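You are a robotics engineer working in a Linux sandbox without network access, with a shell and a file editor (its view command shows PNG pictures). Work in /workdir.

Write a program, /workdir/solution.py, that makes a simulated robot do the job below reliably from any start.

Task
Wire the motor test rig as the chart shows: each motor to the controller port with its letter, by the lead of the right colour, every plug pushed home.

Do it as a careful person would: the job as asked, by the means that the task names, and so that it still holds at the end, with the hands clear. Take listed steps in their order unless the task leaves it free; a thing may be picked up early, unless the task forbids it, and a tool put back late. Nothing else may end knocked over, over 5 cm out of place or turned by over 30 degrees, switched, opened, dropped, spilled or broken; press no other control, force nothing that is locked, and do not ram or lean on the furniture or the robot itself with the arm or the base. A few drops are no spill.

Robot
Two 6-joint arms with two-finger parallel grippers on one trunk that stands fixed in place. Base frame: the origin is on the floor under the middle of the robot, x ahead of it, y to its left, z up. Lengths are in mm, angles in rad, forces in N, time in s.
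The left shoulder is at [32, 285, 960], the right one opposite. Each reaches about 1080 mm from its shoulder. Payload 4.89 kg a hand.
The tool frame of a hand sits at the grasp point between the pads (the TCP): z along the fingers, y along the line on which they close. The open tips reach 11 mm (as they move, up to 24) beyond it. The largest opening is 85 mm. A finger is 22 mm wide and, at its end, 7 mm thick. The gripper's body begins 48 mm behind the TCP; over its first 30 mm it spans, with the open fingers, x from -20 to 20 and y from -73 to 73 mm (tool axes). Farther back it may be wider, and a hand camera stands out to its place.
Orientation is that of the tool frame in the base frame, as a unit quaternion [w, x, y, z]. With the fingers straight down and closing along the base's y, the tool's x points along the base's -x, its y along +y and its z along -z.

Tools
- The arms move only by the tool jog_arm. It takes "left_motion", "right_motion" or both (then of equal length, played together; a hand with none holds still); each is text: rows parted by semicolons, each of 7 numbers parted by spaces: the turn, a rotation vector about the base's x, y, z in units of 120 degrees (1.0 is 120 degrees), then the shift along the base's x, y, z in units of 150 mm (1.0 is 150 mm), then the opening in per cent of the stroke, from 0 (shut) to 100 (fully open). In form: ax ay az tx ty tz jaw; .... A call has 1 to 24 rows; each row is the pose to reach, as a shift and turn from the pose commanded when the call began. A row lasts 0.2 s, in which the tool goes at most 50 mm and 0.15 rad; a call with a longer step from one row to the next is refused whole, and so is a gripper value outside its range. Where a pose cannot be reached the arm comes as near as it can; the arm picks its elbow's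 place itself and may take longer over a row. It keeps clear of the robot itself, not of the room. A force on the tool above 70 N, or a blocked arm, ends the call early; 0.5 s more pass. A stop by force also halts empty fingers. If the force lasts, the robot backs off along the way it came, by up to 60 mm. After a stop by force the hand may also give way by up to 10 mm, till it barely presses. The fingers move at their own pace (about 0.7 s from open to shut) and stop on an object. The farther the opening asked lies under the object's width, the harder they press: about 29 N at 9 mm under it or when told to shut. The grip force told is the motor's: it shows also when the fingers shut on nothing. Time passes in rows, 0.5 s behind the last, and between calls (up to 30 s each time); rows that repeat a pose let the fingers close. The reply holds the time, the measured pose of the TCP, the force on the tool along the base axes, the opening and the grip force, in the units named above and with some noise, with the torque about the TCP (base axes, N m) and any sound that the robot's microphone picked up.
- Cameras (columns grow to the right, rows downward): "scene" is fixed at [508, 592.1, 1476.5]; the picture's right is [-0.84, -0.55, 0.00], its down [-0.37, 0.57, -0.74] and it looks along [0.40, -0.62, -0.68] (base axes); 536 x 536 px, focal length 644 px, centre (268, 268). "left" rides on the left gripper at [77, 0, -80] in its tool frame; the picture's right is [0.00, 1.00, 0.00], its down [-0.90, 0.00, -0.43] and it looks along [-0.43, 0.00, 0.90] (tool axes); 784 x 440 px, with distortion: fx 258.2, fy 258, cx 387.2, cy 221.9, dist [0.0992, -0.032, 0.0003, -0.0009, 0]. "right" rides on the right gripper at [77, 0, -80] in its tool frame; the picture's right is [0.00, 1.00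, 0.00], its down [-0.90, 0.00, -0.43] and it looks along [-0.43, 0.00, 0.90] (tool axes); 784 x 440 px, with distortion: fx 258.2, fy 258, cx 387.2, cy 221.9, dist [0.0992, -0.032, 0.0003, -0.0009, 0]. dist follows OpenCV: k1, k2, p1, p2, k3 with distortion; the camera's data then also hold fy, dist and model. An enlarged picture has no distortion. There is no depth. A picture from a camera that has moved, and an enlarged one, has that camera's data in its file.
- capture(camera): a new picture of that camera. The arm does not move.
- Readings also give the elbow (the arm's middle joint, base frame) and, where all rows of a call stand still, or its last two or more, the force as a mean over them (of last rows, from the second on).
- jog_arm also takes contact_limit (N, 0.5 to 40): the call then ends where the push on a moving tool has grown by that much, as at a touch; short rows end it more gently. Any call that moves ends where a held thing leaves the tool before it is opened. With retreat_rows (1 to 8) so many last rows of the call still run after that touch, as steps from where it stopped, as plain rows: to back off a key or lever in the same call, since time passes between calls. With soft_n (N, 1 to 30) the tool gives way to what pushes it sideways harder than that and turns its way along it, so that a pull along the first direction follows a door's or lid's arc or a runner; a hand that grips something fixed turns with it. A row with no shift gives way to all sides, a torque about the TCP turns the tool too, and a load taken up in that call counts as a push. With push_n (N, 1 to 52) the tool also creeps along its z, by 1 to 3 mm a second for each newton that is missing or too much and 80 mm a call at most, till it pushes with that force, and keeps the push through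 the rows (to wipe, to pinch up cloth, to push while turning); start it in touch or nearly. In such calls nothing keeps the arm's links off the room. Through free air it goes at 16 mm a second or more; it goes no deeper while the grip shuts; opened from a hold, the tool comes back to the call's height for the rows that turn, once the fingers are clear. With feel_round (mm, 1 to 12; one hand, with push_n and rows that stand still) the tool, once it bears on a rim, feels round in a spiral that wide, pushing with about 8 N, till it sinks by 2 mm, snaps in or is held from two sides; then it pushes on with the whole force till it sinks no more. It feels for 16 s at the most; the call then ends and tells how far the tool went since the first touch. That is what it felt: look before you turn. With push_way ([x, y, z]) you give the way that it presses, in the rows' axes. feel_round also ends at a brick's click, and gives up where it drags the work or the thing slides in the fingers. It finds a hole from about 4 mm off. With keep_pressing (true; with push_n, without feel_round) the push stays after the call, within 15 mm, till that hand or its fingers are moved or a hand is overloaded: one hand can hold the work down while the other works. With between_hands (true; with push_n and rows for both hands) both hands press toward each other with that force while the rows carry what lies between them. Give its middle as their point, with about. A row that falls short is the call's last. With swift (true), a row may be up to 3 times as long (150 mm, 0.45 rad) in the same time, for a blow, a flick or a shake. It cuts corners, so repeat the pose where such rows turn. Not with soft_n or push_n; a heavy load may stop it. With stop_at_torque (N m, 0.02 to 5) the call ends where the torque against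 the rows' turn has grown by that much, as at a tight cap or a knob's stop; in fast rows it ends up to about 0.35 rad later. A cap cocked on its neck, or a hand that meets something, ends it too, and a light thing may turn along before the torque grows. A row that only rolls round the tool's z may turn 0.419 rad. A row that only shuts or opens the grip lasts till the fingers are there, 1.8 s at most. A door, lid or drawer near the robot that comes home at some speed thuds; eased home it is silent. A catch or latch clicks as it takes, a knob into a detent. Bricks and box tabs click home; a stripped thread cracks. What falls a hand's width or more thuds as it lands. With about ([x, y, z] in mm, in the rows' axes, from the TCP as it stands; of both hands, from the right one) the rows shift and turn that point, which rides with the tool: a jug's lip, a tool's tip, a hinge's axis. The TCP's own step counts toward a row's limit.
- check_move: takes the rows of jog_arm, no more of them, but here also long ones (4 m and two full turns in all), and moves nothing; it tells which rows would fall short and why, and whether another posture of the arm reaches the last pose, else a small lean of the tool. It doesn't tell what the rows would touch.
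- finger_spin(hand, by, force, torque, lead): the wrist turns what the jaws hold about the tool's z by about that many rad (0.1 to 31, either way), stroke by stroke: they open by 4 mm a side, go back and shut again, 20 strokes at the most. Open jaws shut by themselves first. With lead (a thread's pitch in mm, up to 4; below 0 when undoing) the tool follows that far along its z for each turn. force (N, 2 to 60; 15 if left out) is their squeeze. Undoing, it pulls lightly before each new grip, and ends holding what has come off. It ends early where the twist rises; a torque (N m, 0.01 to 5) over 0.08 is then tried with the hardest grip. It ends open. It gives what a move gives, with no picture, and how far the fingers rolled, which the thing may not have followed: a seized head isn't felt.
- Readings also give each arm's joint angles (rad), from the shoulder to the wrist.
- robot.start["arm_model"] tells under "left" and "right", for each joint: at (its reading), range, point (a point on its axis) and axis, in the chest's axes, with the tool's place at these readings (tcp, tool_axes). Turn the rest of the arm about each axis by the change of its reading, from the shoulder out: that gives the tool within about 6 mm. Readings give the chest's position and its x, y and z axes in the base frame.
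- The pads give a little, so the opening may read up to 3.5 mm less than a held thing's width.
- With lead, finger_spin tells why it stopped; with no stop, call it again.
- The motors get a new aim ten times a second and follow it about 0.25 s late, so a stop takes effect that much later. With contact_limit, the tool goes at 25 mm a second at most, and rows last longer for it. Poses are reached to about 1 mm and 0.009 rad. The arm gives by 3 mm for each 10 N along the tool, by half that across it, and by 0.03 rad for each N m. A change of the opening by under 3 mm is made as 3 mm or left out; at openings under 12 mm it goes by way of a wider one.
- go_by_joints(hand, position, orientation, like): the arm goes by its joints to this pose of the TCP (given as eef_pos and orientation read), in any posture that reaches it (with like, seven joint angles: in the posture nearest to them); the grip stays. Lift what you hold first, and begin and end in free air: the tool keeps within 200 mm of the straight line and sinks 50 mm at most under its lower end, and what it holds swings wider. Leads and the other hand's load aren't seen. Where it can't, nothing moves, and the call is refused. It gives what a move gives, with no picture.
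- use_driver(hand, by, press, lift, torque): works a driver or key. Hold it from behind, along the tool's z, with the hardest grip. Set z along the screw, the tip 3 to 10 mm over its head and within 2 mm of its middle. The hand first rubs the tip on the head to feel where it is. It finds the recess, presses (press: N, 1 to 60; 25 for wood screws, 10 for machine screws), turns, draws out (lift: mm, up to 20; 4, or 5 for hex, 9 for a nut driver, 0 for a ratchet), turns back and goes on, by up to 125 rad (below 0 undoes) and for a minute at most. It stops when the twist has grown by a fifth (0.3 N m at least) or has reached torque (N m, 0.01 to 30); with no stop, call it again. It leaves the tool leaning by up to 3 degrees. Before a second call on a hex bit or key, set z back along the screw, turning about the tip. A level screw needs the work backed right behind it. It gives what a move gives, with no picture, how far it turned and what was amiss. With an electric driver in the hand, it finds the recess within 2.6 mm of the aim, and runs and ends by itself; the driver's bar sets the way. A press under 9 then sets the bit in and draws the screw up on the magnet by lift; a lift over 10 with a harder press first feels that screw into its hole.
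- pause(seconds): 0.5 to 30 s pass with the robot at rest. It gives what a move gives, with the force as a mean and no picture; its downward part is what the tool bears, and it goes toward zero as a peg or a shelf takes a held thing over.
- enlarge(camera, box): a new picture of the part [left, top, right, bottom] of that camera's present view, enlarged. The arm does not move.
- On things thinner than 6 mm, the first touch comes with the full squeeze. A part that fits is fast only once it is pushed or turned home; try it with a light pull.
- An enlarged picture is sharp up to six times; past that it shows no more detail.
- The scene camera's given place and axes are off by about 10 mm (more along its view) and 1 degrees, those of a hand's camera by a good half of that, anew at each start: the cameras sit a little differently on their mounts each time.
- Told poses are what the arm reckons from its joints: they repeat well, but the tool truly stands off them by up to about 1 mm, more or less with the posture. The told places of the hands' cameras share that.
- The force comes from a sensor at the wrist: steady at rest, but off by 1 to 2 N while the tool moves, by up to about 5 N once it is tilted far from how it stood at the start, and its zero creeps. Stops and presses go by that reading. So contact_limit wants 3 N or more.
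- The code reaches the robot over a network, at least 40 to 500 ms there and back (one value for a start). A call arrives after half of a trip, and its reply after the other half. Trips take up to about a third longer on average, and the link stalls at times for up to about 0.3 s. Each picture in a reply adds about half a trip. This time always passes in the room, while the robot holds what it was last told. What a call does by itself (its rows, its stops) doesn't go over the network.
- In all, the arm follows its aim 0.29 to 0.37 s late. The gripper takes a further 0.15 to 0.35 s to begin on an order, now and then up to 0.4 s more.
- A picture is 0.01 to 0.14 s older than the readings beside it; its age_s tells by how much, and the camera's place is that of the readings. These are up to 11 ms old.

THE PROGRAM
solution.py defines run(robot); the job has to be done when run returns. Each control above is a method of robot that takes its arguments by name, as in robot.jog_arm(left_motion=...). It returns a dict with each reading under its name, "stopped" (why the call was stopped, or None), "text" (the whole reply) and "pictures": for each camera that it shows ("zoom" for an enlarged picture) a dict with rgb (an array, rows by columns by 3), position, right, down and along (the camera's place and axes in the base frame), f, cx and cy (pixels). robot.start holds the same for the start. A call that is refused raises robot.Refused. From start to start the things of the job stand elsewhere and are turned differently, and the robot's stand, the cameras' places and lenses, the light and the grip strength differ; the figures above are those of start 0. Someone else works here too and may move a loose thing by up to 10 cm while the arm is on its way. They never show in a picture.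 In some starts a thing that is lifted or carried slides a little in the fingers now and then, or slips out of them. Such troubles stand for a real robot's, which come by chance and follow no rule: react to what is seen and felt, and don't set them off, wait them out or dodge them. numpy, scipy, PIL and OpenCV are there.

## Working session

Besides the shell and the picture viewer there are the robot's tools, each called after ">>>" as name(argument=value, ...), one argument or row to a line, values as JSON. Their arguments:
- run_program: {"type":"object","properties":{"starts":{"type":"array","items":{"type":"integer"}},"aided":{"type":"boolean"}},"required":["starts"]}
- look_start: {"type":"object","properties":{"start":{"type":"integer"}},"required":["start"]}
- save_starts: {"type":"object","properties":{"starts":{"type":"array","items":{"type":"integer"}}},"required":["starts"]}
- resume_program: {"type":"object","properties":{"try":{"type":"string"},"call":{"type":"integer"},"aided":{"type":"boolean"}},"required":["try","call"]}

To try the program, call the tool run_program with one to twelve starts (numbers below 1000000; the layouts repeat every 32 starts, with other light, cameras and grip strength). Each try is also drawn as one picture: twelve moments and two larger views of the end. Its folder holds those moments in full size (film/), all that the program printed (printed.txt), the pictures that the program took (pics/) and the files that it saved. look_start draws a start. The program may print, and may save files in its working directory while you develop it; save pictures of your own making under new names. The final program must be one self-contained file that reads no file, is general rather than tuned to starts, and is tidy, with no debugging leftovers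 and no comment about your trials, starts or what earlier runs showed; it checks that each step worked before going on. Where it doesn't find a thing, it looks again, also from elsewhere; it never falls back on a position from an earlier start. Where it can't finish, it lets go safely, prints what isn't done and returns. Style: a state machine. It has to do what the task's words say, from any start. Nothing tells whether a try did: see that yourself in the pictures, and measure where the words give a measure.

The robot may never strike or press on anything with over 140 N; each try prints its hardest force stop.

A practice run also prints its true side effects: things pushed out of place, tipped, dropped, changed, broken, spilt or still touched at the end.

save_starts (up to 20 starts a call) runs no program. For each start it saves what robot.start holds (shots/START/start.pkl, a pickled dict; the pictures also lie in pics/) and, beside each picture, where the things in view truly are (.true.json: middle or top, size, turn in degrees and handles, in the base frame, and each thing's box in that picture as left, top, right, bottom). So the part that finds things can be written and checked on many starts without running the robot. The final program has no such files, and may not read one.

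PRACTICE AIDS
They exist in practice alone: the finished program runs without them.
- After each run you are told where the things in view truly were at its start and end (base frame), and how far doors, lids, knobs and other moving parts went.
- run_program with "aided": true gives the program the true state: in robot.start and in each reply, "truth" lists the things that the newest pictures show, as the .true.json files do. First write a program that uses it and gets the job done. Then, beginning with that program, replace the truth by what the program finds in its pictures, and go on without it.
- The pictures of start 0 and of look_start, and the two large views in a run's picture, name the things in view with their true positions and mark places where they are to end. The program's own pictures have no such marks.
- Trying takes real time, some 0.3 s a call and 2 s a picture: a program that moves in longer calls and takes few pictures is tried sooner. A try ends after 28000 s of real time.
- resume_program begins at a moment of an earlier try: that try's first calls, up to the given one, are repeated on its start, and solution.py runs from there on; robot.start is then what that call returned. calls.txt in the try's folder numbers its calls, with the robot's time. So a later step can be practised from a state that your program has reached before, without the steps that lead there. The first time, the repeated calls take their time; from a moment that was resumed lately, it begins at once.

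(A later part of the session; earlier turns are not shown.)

```bash
cd /workdir && wc -l src/*.py && cat src/a_core.py
```

```text
   457 src/a_core.py
   159 src/b_rig.py
   115 src/c_chart.py
   157 src/d_leads.py
   127 src/dev.py
   115 src/e_room.py
   242 src/f_plug.py
   884 src/h_job.py
    15 src/main.py
    32 src/probe1.py
    19 src/probe10.py
     8 src/probe11.py
    18 src/probe12.py
     7 src/probe13.py
    10 src/probe14.py
    10 src/probe15.py
    11 src/probe16.py
    19 src/probe17.py
    32 src/probe2.py
     5 src/probe3.py
    34 src/probe4.py
    15 src/probe5.py
    15 src/probe6.py
    22 src/probe7.py
    23 src/probe8.py
    27 src/probe9.py
  2578 total
"""Wire the motor test rig as its chart shows.

The left hand reads the rig and the chart, and draws out any lead that the rig
stands on. Then, lead by lead: the right hand lifts the lead off the bench by its
cord, the left hand takes the plug that hangs from it, the right hand pinches
the nose of the other plug, the left hand pushes its plug into the motor, takes
the other one over and pushes it into the controller's port.
Lengths are in mm and angles in rad, in the robot's base frame.
"""
import collections
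import contextlib
import functools
import itertools
import math

import cv2
import numpy as np
from scipy import ndimage
from scipy.optimize import least_squares, linear_sum_assignment
from scipy.spatial import cKDTree
from scipy.spatial.transform import Rotation

X, Y, Z = np.eye(3)
DEG = math.pi / 180
HANDS = ("left", "right")
OTHER = {"left": "right", "right": "left"}


class Setback(Exception):
    """A step did not work; the state machine decides what comes next."""


# ---------------------------------------------------------------- geometry

def unit(v):
    v = np.asarray(v, float)
    return v / (np.linalg.norm(v) + 1e-12)


def norm(v):
    return float(np.linalg.norm(v))


def cross(a, b):
    return np.array([a[1] * b[2] - a[2] * b[1], a[2] * b[0] - a[0] * b[2], a[0] * b[1] - a[1] * b[0]])


def heading(angle):
    return np.array([math.cos(angle), math.sin(angle), 0.0])


def azimuth(v):
    return math.atan2(v[1], v[0])


def wrap(angle, period=2 * math.pi):
    return (angle + period / 2) % period - period / 2


def turn(rotvec):
    return cv2.Rodrigues(np.asarray(rotvec, float).reshape(3, 1))[0]


def turn_between(a, b):
    """Rotation vector that carries the axes a onto the axes b."""
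    return Rotation.from_matrix(b @ a.T).as_rotvec()


def axes(z, x):
    """Right-handed axes with this z, and their x as near to the given one as can be."""
    z = unit(z)
    x = unit(x - z * (z @ x))
    return np.column_stack([x, cross(z, x), z])


def leaning(toward, lean):
    """Tool axes: fingers down, swung toward an azimuth by lean, the camera trailing."""
    return turn(Z * toward) @ turn(-Y * lean) @ np.diag([-1.0, 1.0, -1.0])


class Pose:
    def __init__(self, p, R):
        self.p, self.R = np.asarray(p, float), np.asarray(R, float)

    def __matmul__(self, other):
        return Pose(self.p + self.R @ other.p, self.R @ other.R)

    def inverse(self):
        return Pose(-self.R.T @ self.p, self.R.T)

    def to_world(self, points):
        return np.asarray(points, float) @ self.R.T + self.p

    def to_local(self, points):
        return (np.asarray(points, float) - self.p) @ self.R

    def shifted(self, v):
        return Pose(self.p + v, self.R)

    def backed(self, distance):
        return self.shifted(-distance * self.R[:, 2])

    def turned(self, rotvec, about):
        Q = turn(rotvec)
        return Pose(about + Q @ (self.p - about), Q @ self.R)

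    def toward(self, other, share):
        return Pose(self.p + share * (other.p - self.p), turn(share * turn_between(self.R, other.R)) @ self.R)


def crossing(start, way, half):
    """How far from their starts lines enter and leave a box round the origin."""
    half = np.asarray(half)
    first, second = (-half - start) / (way + 1e-9), (half - start) / (way + 1e-9)
    return np.minimum(first, second).max(-1), np.maximum(first, second).min(-1)


# ---------------------------------------------------------------- the arms

SHOULDER = np.array([60.0, -420.0, 960.0])  # of the right arm; the left one is its mirror image
UPPER_ARM, FOREARM, ARM_OFFSET, WRIST, TOOL = 425.0, 392.0, 134.0, 100.0, 242.0
JOINT_LOW = np.array([-2.9, -1.6, 0.25, -1.05, 0.25, -2.98])
JOINT_HIGH = np.array([2.9, 1.9, 2.75, 4.65, 2.5, 2.98])
MIRROR = {"left": np.diag([1.0, -1.0, 1.0]), "right": np.eye(3)}
STROKE = 85.0
TIP = 23.7  # how far nearly shut fingers reach beyond the TCP
FINGER_BALLS = 20  # so many of hand_balls() belong to the fingers
CAMERA = Pose([77.0, 0.0, -80.0], axes([-0.43, 0, 0.90], Y))


def joints_for(hand, pose):
    """Joint angles for a tool pose in the arm's usual posture, or None if out of range."""
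    M = MIRROR[hand]
    R = M @ pose.R @ M
    w = M @ pose.p - TOOL * R[:, 2] - SHOULDER
    if math.hypot(w[0], w[1]) <= ARM_OFFSET:
        return None
    pan = azimuth(w) - math.asin(ARM_OFFSET / math.hypot(w[0], w[1]))
    ahead, aside = heading(pan), heading(pan + math.pi / 2)
    u = unit(cross(R[:, 2], aside))
    x, z = (w - WRIST * u) @ ahead, (w - WRIST * u)[2]
    bend = (x * x + z * z - UPPER_ARM ** 2 - FOREARM ** 2) / (2 * UPPER_ARM * FOREARM)
    if abs(bend) > 1:
        return None
    elbow = math.acos(bend)
    lift = math.atan2(x, z) - math.atan2(FOREARM * math.sin(elbow), UPPER_ARM + FOREARM * bend)
    pitch = wrap(lift + elbow - math.atan2(-u[2], u @ ahead) - 1.8) + 1.8
    q = np.array([pan, lift, elbow, pitch, math.acos(np.clip(R[:, 2] @ aside, -1, 1)),
                  math.atan2(u @ R[:, 1], -u @ R[:, 0])])
    return q if np.all(q > JOINT_LOW) and np.all(q < JOINT_HIGH) else None


def ease(hand, pose):
    """How far the joints stay from their limits at a tool pose; below zero if it is out of reach."""
    q = joints_for(hand, pose)
    return -1.0 if q is None else float(min((q - JOINT_LOW).min(), (JOINT_HIGH - q).min()))


def arm_at(hand, q):
    """The tool pose, and the elbow and the three wrist joints, at these joint angles."""
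    ahead, aside = heading(q[0]), heading(q[0] + math.pi / 2)
    elbow = SHOULDER + 7 * aside + UPPER_ARM * (math.sin(q[1]) * ahead + math.cos(q[1]) * Z)
    first = elbow + FOREARM * (math.sin(q[1] + q[2]) * ahead + math.cos(q[1] + q[2]) * Z)
    second = first + (ARM_OFFSET - 7) * aside
    u = math.cos(q[1] + q[2] - q[3]) * ahead - math.sin(q[1] + q[2] - q[3]) * Z
    along = math.cos(q[4]) * aside + math.sin(q[4]) * cross(aside, u)
    third = second + WRIST * u
    M = MIRROR[hand]
    R = axes(along, -u) @ turn(Z * q[5])
    return Pose(M @ (third + TOOL * along), M @ R @ M), np.array([elbow, first, second, third]) @ M


@functools.lru_cache(maxsize=64)
def hand_balls(gap):
    """Balls (x, y, z, radius; tool frame) that cover the gripper and its camera."""
    y, tip = gap / 2, TIP - 12.7 * (gap / STROKE) ** 2.5
    finger = [(x, y + 3.5, tip - d, 5) for x in (-6, 6) for d in (5, 13, 21)]
    finger += [(0, y + 10, tip - 30, 13), (0, y + 15, tip - 48, 17), (0, 0.75 * y + 24, -45, 21), (0, 42, -66, 25)]
    body = [(0, 0, -68, 27), (-40, 0, -96, 26), (82, 0, -92, 21), (55, 0, -108, 10)]
    body += [(0, 0, z, 42) for z in (-118, -160, -200)]
    return np.array(finger + [(x, -s, z, r) for x, s, z, r in finger] + body, float)


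def placed(pose, balls):
    return np.column_stack([pose.to_world(balls[:, :3]), balls[:, 3]])


def arm_balls(hand, pose, gap, q=None):
    """Balls (x, y, z, radius; base frame) that cover hand, wrist and forearm, or None if out of reach."""
    q = joints_for(hand, pose) if q is None else q
    if q is None:
        return None
    elbow, first, second, third = arm_at(hand, q)[1]
    spans = ((first, elbow, (0.2, 0.4, 0.6)), (first, second, (-0.15, 0.15, 0.55)),
             (second, third, (-0.22, 0.1, 0.5)), (third, pose.p, (-0.2, 0)))
    links = [a + share * (b - a) for a, b, shares in spans for share in shares]
    return np.vstack([placed(pose, hand_balls(gap)), np.column_stack([links, np.full(len(links), 55.0)])])


def room_between(a, b):
    return float((np.linalg.norm(a[:, None, :3] - b[:, :3], axis=2) - a[:, 3:] - b[:, 3]).min())


def room_to_box(balls, frame, half):
    return float((np.linalg.norm(np.maximum(np.abs(frame.to_local(balls[:, :3])) - half, 0), axis=1)
                  - balls[:, 3]).min())


def route(hand, start, goal, q_start):
    """The way between two tool poses as a function of 0..1: straight if the joints allow it."""
    q_goal = joints_for(hand, goal)
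    if q_goal is None:
        raise Setback(f"a pose is out of the {hand} arm's reach")
    steps = [q_start] + [joints_for(hand, start.toward(goal, s)) for s in np.linspace(0, 1, 17)[1:]]
    short = norm(goal.p - start.p) < 40 and norm(turn_between(start.R, goal.R)) < 0.2
    if short or all(q is not None for q in steps) and np.abs(np.diff(steps, axis=0)).max() < 0.5:
        return lambda s: start.toward(goal, s)

    def by_joints(s):
        pose = arm_at(hand, q_start + s * (q_goal - q_start))[0]
        straight = Pose(start.p + s * (goal.p - start.p), pose.R)
        return straight if on_line else pose

    swept = [Pose(start.p + s * (goal.p - start.p), arm_at(hand, q_start + s * (q_goal - q_start))[0].R)
             for s in np.linspace(0, 1, 25)[1:]]
    steps = [q_start] + [joints_for(hand, pose) for pose in swept]
    on_line = all(q is not None for q in steps) and np.abs(np.diff(steps, axis=0)).max() < 0.5
    return by_joints


# ---------------------------------------------------------------- pictures

RING = np.array([heading(a) for a in np.arange(12) * math.pi / 6])
WHITE = 200.0  # pictures are balanced so that lit white plastic reads this


class View:
    """An undistorted picture, with the pose of the camera that took it."""

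    def __init__(self, picture, offset, mount, white):
        self.rgb = (picture["rgb"] * (WHITE / white)).astype(np.float32)
        self.told = Pose(picture["position"] - offset, axes(picture["along"], np.asarray(picture["right"])))
        self.f = float(picture["f"])
        self.centre = np.array([picture["cx"], picture["cy"]]) - 0.5
        self.pose = self.told @ mount
        self.clear = np.ones(self.rgb.shape[:2], np.float32)

    def project(self, points):
        v = self.pose.to_local(points)
        return v[..., :2] / np.maximum(v[..., 2:], 1.0) * self.f + self.centre

    def rays(self, pixels):
        flat = (np.asarray(pixels, float) - self.centre) / self.f
        return np.concatenate([flat, np.ones(flat.shape[:-1] + (1,))], -1) @ self.pose.R.T

    def on_level(self, pixels, z):
        rays = self.rays(pixels)
        return self.pose.p + rays * (z - self.pose.p[2]) / np.minimum(rays[..., 2:], -1e-3)

    def hide(self, balls):
        """Rule out the parts of the picture that these balls cover."""
        for *centre, radius in balls:
            v = self.pose.to_local(centre)
            if v[2] > radius + 5:
                rim = centre + (radius + 2.5) * RING @ axes(centre - self.pose.p, self.pose.R[:, 0]).T
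                cv2.fillConvexPoly(self.clear, np.clip(self.project(rim), -9999, 9999).astype(np.int32), 0)

    def shows(self, points):
        uv = self.project(points)
        return np.all((uv >= 1) & (uv <= np.array(self.clear.shape[::-1]) - 2), -1) & (sample(self.clear, uv) > 0.5)

    def scale(self, point):
        """Pixels per mm at a point."""
        return self.f / max(self.pose.to_local(point)[2], 1.0)

    def sample(self, points, image=None):
        return sample(self.rgb if image is None else image, self.project(points))


def sample(image, pixels):
    """Bilinear look-up at any array of pixel positions."""
    flat = np.asarray(pixels, np.float32).reshape(-1, 2)
    padded = np.pad(flat, ((0, 512 - len(flat) % 512), (0, 0))).reshape(-1, 512, 2)
    out = cv2.remap(image, padded, None, cv2.INTER_LINEAR, borderMode=cv2.BORDER_REPLICATE)
    return out.reshape((-1,) + image.shape[2:])[:len(flat)].reshape(np.shape(pixels)[:-1] + image.shape[2:])


def sheet(centre, right, down, width, height, step):
    """A grid of points on a flat rectangle, as rows by columns."""
    u, v = np.meshgrid(np.arange(-width / 2, width / 2, step), np.arange(-height / 2, height / 2, step))
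    return centre + u[..., None] * right + v[..., None] * down


def blur(image, sigma):
    return cv2.GaussianBlur(image, (0, 0), sigma)


def disc(radius):
    size = 2 * max(1, int(round(radius))) + 1
    return cv2.getStructuringElement(cv2.MORPH_ELLIPSE, (size, size))


# ---------------------------------------------------------------- the robot

class Hands:
    """Moves the arms to absolute poses and takes pictures with the hand cameras."""

    def __init__(self, robot):
        self.robot = robot
        self.reply = robot.start
        self.lens = {h: robot.start["pictures"][h] for h in HANDS}
        self.mount = {h: Pose(np.zeros(3), np.eye(3)) for h in HANDS}
        self.white = {h: np.full(3, WHITE) for h in HANDS}
        self.offsets = {h: [self.lens[h]["position"] - (self.measured(h) @ CAMERA).p] for h in HANDS}
        self.aim = {h: self.measured(h) for h in HANDS}
        self.opening = {h: min(STROKE, self.gap(h)) for h in HANDS}
        self.gripped = {}  # hand: the width of what it shut on

    def measured(self, hand):
        w, x, y, z = self.reply[hand + "_orientation"]
        return Pose(self.reply[hand + "_eef_pos"], Rotation.from_quat([x, y, z, w]).as_matrix())

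    def gap(self, hand):
        return self.reply[hand + "_finger_gap"]

    def holds(self, hand):
        return self.opening[hand] == 0 and self.gap(hand) > 0.2

    def holds_fast(self, hand):
        """Whether a hand still holds what it shut on."""
        return self.holds(hand) and self.gap(hand) > 0.55 * self.gripped.get(hand, np.inf)

    def check_hold(self, hand):
        if hand in self.gripped and not self.holds_fast(hand):
            del self.gripped[hand]
            raise Setback(f"something slipped in the {hand} fingers")

    def heard(self, sound):
        return any(sound in line for line in self.reply["text"].splitlines() if line.startswith("heard"))

    def force(self, hand):
        return np.array(self.reply[hand + "_ft_force"])

    def joints(self, hand):
        return np.array(self.reply[hand + "_joint angles"])[[0, 1, 3, 4, 5, 6]]

    def play(self, paths, **options):
        """One jog_arm call through lists of poses. Returns why it stopped early, or None."""
        for hand, path in paths.items():
            aim = self.aim[hand]
            rows = [[*turn_between(aim.R, pose.R) / (120 * DEG), *(pose.p - aim.p) / 150,
                     100 * self.opening[hand] / STROKE] for pose in path]
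            options[hand + "_motion"] = "; ".join(" ".join(f"{v:.5f}" for v in row) for row in rows)
        try:
            self.reply = self.robot.jog_arm(**options)
        except self.robot.Refused as refusal:
            raise Setback(f"a move was refused: {refusal}")
        for hand, path in paths.items():
            crept = self.reply["stopped"] or "push_n" in options
            self.aim[hand] = self.measured(hand) if crept else path[-1]
        for hand in paths:
            self.check_hold(hand)
        return self.reply["stopped"]

    def go(self, left=None, right=None, speed=220.0, rest=0):
        """Glide one or both hands to their goals; a way that is blocked is a setback."""
        goals = {h: g for h, g in zip(HANDS, (left, right)) if g is not None}
        ways = {h: route(h, self.aim[h], g, self.joints(h)) for h, g in goals.items()}
        shares = np.linspace(0, 1, 25)
        cost = np.zeros(24)
        for way in ways.values():
            poses = [way(s) for s in shares]
            cost = np.maximum(cost, [max(norm(b.p - a.p) / (0.2 * speed), norm(turn_between(a.R, b.R)) / 0.13)
                                     for a, b in zip(poses, poses[1:])])
        total = np.r_[0, np.cumsum(cost + 1e-6)]
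        ramp = [0.5] if total[-1] > 1.5 else []
        pace = np.cumsum(ramp + [1.0] * max(1, math.ceil(total[-1] - len(ramp))) + ramp)
        rows = list(np.interp(pace / pace[-1] * total[-1], total, shares)) + [1.0] * rest
        for part in np.array_split(rows, math.ceil(len(rows) / 24)):
            stopped = self.play({h: [way(s) for s in part] for h, way in ways.items()})
            if stopped:
                raise Setback(f"a move ended early: {stopped}")
        for hand, goal in goals.items():
            self.check_arrival(hand, goal, 6)

    def check_arrival(self, hand, goal, tolerance):
        off = norm(self.measured(hand).p - goal.p)
        if off > 2.5:
            self.take_bearings(hand)
        if off > tolerance:
            raise Setback(f"the {hand} arm did not get where it should")

    def take_bearings(self, hand):
        """An arm that bears no load stands where it was told to."""
        if norm(self.force(hand)) < 8:
            self.aim[hand] = self.measured(hand)

    def move(self, hand, goal, **options):
        self.go(**{hand: goal}, **options)

    def feel(self, hand, goal, limit=4.0):
        """Creep straight toward a goal. Returns whether something was touched on the way."""
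        start = self.aim[hand]
        rows = min(24, max(1, math.ceil(norm(goal.p - start.p) / 5)))
        if self.play({hand: [start.toward(goal, (i + 1) / rows) for i in range(rows)]}, contact_limit=limit):
            return True
        self.check_arrival(hand, goal, 12)
        return False

    def settle(self, hand, goal):
        """Go to a pose close by and take out what the arm is off by."""
        self.move(hand, goal, speed=60.0, rest=2)
        now = self.measured(hand)
        if norm(now.p - goal.p) > 0.35:
            self.move(hand, self.aim[hand].shifted(goal.p - now.p), rest=2)

    def jaws(self, hand, opening):
        self.opening[hand] = opening
        self.gripped.pop(hand, None)
        self.play({hand: [self.aim[hand]] * 3})
        if self.holds(hand):
            self.gripped[hand] = self.gap(hand)
        return self.gap(hand)

    def wait(self, seconds):
        self.reply = self.robot.pause(seconds=seconds)
        for hand in HANDS:
            self.take_bearings(hand)

    def camera(self, hand):
        return self.measured(hand) @ CAMERA @ self.mount[hand]

    def look(self, hand, target, width, past_fingers=True):
        """An enlarged picture round a point, about width mm wide there."""
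        lens = self.lens[hand]
        rows, columns = lens["rgb"].shape[:2]
        v = self.camera(hand).to_local(target)
        flat = v[:2] / max(v[2], 1.0)
        r2 = min(flat @ flat, 2.0)
        middle = flat * (1 + lens["dist"][0] * r2 + lens["dist"][1] * r2 * r2) * lens["f"] + [lens["cx"], lens["cy"]]
        half = np.clip(width / 2 * lens["f"] / max(v[2], 1.0), columns / 12, columns / 2) * np.array([1, rows / columns])
        middle = np.clip(middle, half, np.array([columns, rows]) - half)
        box = [int(round(c)) for c in (*(middle - half), *(middle + half))]
        picture = self.robot.enlarge(camera=hand, box=box)["pictures"]["zoom"]
        # The told places of camera and tool differ by a steady bit; pictures are put in the tool's reckoning.
        self.offsets[hand].append(picture["position"] - (self.measured(hand) @ CAMERA).p)
        view = View(picture, np.median(self.offsets[hand], axis=0), self.mount[hand], self.white[hand])
        if past_fingers:
            view.hide(placed(self.measured(hand), hand_balls(self.gap(hand))[:FINGER_BALLS]))
        return view


def viewpoint(target, toward, lean, distance, above=0.0):
    """A tool pose whose camera sees the target at this distance, that much above its picture's middle."""
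    R = leaning(toward, lean)
    sight = R @ CAMERA.R @ turn(X * above) @ Z
    return Pose(target - distance * sight - R @ CAMERA.p, R)
```

```bash
cd /workdir && cat mk.py src/dev.py src/main.py ed.py
```

```text
#!/usr/bin/env python3
"""mk.py main.py [state.bin ...]"""
import sys,glob,py_compile
t=''.join(open(f).read() for f in sorted(glob.glob('/workdir/src/[a-h]_*.py')))
if len(sys.argv)==1: t=''.join(l for l in t.splitlines(True) if not l.rstrip().endswith('#dbg'))
if len(sys.argv)>1:
    t+=open('/workdir/src/dev.py').read()
    if len(sys.argv)>2: t+='RESUME = %r\n'%[open(glob.glob(a)[0],'rb').read() for a in sys.argv[2:]]
    t+=open(sys.argv[1]).read()
open('/workdir/solution.py','w').write(t);py_compile.compile('/workdir/solution.py',doraise=True)


def desc(p): return f"p={p.p} tilt={math.acos(np.clip(-p.R[2,2],-1,1))/DEG:.1f} nose={p.R[:,2]} wide_az={azimuth(p.R[:,0])/DEG:.1f}"
# ---- hooks
import pickle, time, os
_T0 = time.time()
_N = [0]
TAG = ['']
np.set_printoptions(precision=2, suppress=True, linewidth=200)
say = print
def print(*a, file=None):
    with open('log.txt', 'a') as f: say(*a, file=file or f)
_look = Hands.look
def _save(name, obj):
    pickle.dump(obj, open(name, 'wb'))
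def _dlook(self, hand, target, width, **o):
    v = _look(self, hand, target, width, **o)
    _N[0] += 1
    v.n = _N[0]
    import sys
    tag = sys._getframe(1).f_code.co_name
    rec = dict(n=v.n, tag=tag, note=TAG[0], hand=hand, jpg=cv2.imencode('.png', np.clip(v.rgb * self.white[hand] / WHITE + .5, 0, 255).astype(np.uint8)[:, :, ::-1])[1], white=self.white[hand], f=v.f, centre=v.centre, told=(v.told.p, v.told.R), pose=(v.pose.p, v.pose.R),
               tools={h: (self.measured(h).p, self.measured(h).R, self.gap(h)) for h in HANDS}, target=np.array(target), clock=self.reply['clock'])
    _save('v%03d.pkl' % v.n, rec)
    return v
Hands.look = _dlook
_play = Hands.play
def _dplay(self, paths, **o):
    import sys
    try: r = _play(self, paths, **o)
    except Setback as e: r = e
    with open('moves.txt', 'a') as f:
        fr = sys._getframe(1); names = []
        while fr and len(names) < 4: names.append(fr.f_code.co_name); fr = fr.f_back
        for h in paths:
            print('#%d' % CALLS[0], '%.1f' % self.reply['clock'], 'rt%.0f' % (time.time() - _T0), '<'.join(names), h, len(paths[h]), paths[h][-1].p.round(1), self.measured(h).p, 'F', self.force(h), 'gap', self.gap(h), o or '', r or '',
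              [l for l in self.reply['text'].split('\n') if not l.startswith(('left', 'right', 'chest', 'clock'))] or '', file=f)
    if isinstance(r, Setback): raise r
    return r
Hands.play = _dplay

CALLS = [0]
RESUME = None
KEEP_BENCH = [False]
class _Counted:
    def __init__(self, robot): self._r = robot; self.start = robot.start; self.Refused = robot.Refused
    def __getattr__(self, name):
        f = getattr(self._r, name)
        def g(**k):
            r = f(**k)
            CALLS[0] += 1
            return r
        return g
class _P(pickle.Pickler):
    def persistent_id(self, o):
        if isinstance(o, _Counted): return 'robot'
        if isinstance(o, type) and globals().get(o.__name__) is o: return 'C' + o.__name__
class _U(pickle.Unpickler):
    def persistent_load(self, k): return _ROBOT[0] if k == 'robot' else globals()[k[1:]]
_ROBOT = [None]
def _checkpoint(job, name):
    import copy, io, zlib
    j = copy.copy(job); h = j.hands = copy.copy(job.hands); j.lead = None; j.bench = job.bench if name not in ('choose_lead', 'find_rig') and KEEP_BENCH[0] else None
    h.reply = {k: v for k, v in h.reply.items() if k not in ('pictures', 'truth')}
    h.lens = {k: dict(v, rgb=np.zeros(v['rgb'].shape[:2] + (0,))) for k, v in h.lens.items()}
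    j.room = copy.copy(j.room); j.room.hands = h
    b = io.BytesIO(); _P(b, 1).dump((j, name, CALLS[0], _N[0]))
    open('state_%03d_%s.bin' % (CALLS[0], name), 'wb').write(zlib.compress(b.getvalue()))
def begin(robot):
    import io, zlib
    robot = _ROBOT[0] = _Counted(robot)
    if RESUME is None:
        job = Job(robot); return job, job.find_rig
    job, name, CALLS[0], _N[0] = min((_U(io.BytesIO(zlib.decompress(r))).load() for r in RESUME), key=lambda s: sum(norm(np.subtract(robot.start[h + '_eef_pos'], s[0].hands.reply[h + '_eef_pos'])) for h in HANDS) + abs(robot.start['clock'] - s[0].hands.reply['clock']))
    print('resumed', name, np.array(robot.start.get('left_eef_pos', [0, 0, 0])) - job.hands.reply['left_eef_pos'], np.array(robot.start.get('right_eef_pos', [0, 0, 0])) - job.hands.reply['right_eef_pos'])
    return job, getattr(job, name)
def truth_of(job, cam='left'):
    t = job.hands.robot.capture(camera=cam).get('truth') or []
    return [(x['centre'], x.get('yaw'), x.get('tilt')) for x in (t['things'] if isinstance(t, dict) else t) if x['name'] == job.colour + ' plug']
PEEK = []
def peek(job, name, width=620):
    robot = job.hands.robot
    s = job.__dict__.get('scene')
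    if s is None:
        s = robot.capture(camera='scene')['pictures']['scene']; s = job.scene = {k: v for k, v in s.items() if k != 'rgb'}
    d = job.rig.to_world([10, -90, 170]) - s['position']
    v = np.array([d @ s['right'], d @ s['down'], d @ s['along']])
    c = v[:2] / v[2] * s['f'] + [s['cx'], s['cy']]; h = min(width / 2 * s['f'] / v[2], 267)
    c = np.clip(c, h, 536 - h)
    p = robot.enlarge(camera='scene', box=[int(x) for x in (*(c - h), *(c + h))])['pictures']['zoom']
    cv2.imwrite('peek_%03d_%s.jpg' % (CALLS[0], name), p['rgb'][:, :, ::-1])
def steps(job, state, until=None):
    while state is not None and state.__name__ != until:
        TAG[0] = job.colour
        _checkpoint(job, state.__name__)
        print('--', state.__name__, job.colour, 'call', CALLS[0], 'pic', _N[0] + 1, 't', job.hands.reply['clock'])
        name = state.__name__
        state = state()
        if name in PEEK: peek(job, name)
    if state is not None: _checkpoint(job, state.__name__)
    return state
def resync(job, robot):
    h = job.hands; h.reply = robot.start
    for k in HANDS: h.aim[k] = h.measured(k)
def said(job): return [l[:90] for l in job.hands.reply["text"].split("\n") if not l.startswith(("left", "right", "chest", "clock"))]

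TRU = [False]
def tru(job, tag, plug=None):
    if not TRU[0]: return
    t = job.hands.robot.capture(camera='scene').get('truth') or []
    t = [x for x in (t['things'] if isinstance(t, dict) else t) if x['name'] == job.colour + ' plug']
    if plug is not None and t:
        x = min(t, key=lambda x: norm(x['centre'] - plug.p))
        say(' ', tag, 'off', plug.to_local(x['centre']) - [0, 0, -5.5], x['centre'], x.get('yaw'), x.get('tilt'))
    elif t:
        x = min(t, key=lambda x: x['centre'][2]); say(' ', tag, x['centre'], x.get('yaw'), x.get('tilt'))
def things(job, *names):
    t = job.hands.robot.capture(camera='scene').get('truth') or []
    return [x for x in (t['things'] if isinstance(t, dict) else t) if x['name'] in names]
def rig_state(job, tag, hand='left'):
    r = job.rig; F = job.hands.force(hand) @ r.R
    t = things(job, 'motor test rig', 'red plug')
    say(tag, 'hand', r.to_local(job.hands.measured(hand).p).round(), 'F', F.round(1), *[(r.to_local(x['centre']).round(), x.get('yaw')) if 'rig' in x['name'] else r.to_local(x['centre']).round() for x in t])
def inhand(job, socket):
    plug = job.hands.measured('left') @ job.held['left']
    v = job.hands.look('left', plug.to_world(PLUG_MIDDLE + 5 * Z), 60)
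    _save('held%03d.pkl' % v.n, dict(held=(job.held['left'].p, job.held['left'].R), socket=socket, colour=job.colour, rig=(job.rig.p, job.rig.R)))

PEEK += ['plug_port', 'fetch_lead', 'return_rig']
def run(robot):
    import traceback
    job, state = begin(robot)
    n = 0
    while state is not None:
        try:
            state = steps(job, state)
        except Setback as e:
            tb = [f.name for f in traceback.extract_tb(e.__traceback__)][2:]
            print('SETBACK', job.colour, tb, e); say('SETBACK', CALLS[0], job.colour, '>'.join(tb[:3]), e)
            peek(job, 'fail'); n += 1
            state = job.recover if n < 8 else job.stop if n == 8 else None
    say('filled', len(job.filled), 'todo', job.todo, 'real', round(time.time() - _T0))
def sub(f,a,b):
    t=open(f).read();assert t.count(a)==1,(f,a,t.count(a));open(f,'w').write(t.replace(a,b))
def cut(f,a,b,new):
    t=open(f).read();assert t.count(a)==1,(f,a,t.count(a));i=t.index(a);j=t.index(b,i) if b else len(t);open(f,'w').write(t[:i]+new+t[j:])
A,B,C,D,E,F,H=['/workdir/src/'+n+'.py' for n in 'a_core b_rig c_chart d_leads e_room f_plug h_job'.split()]
```

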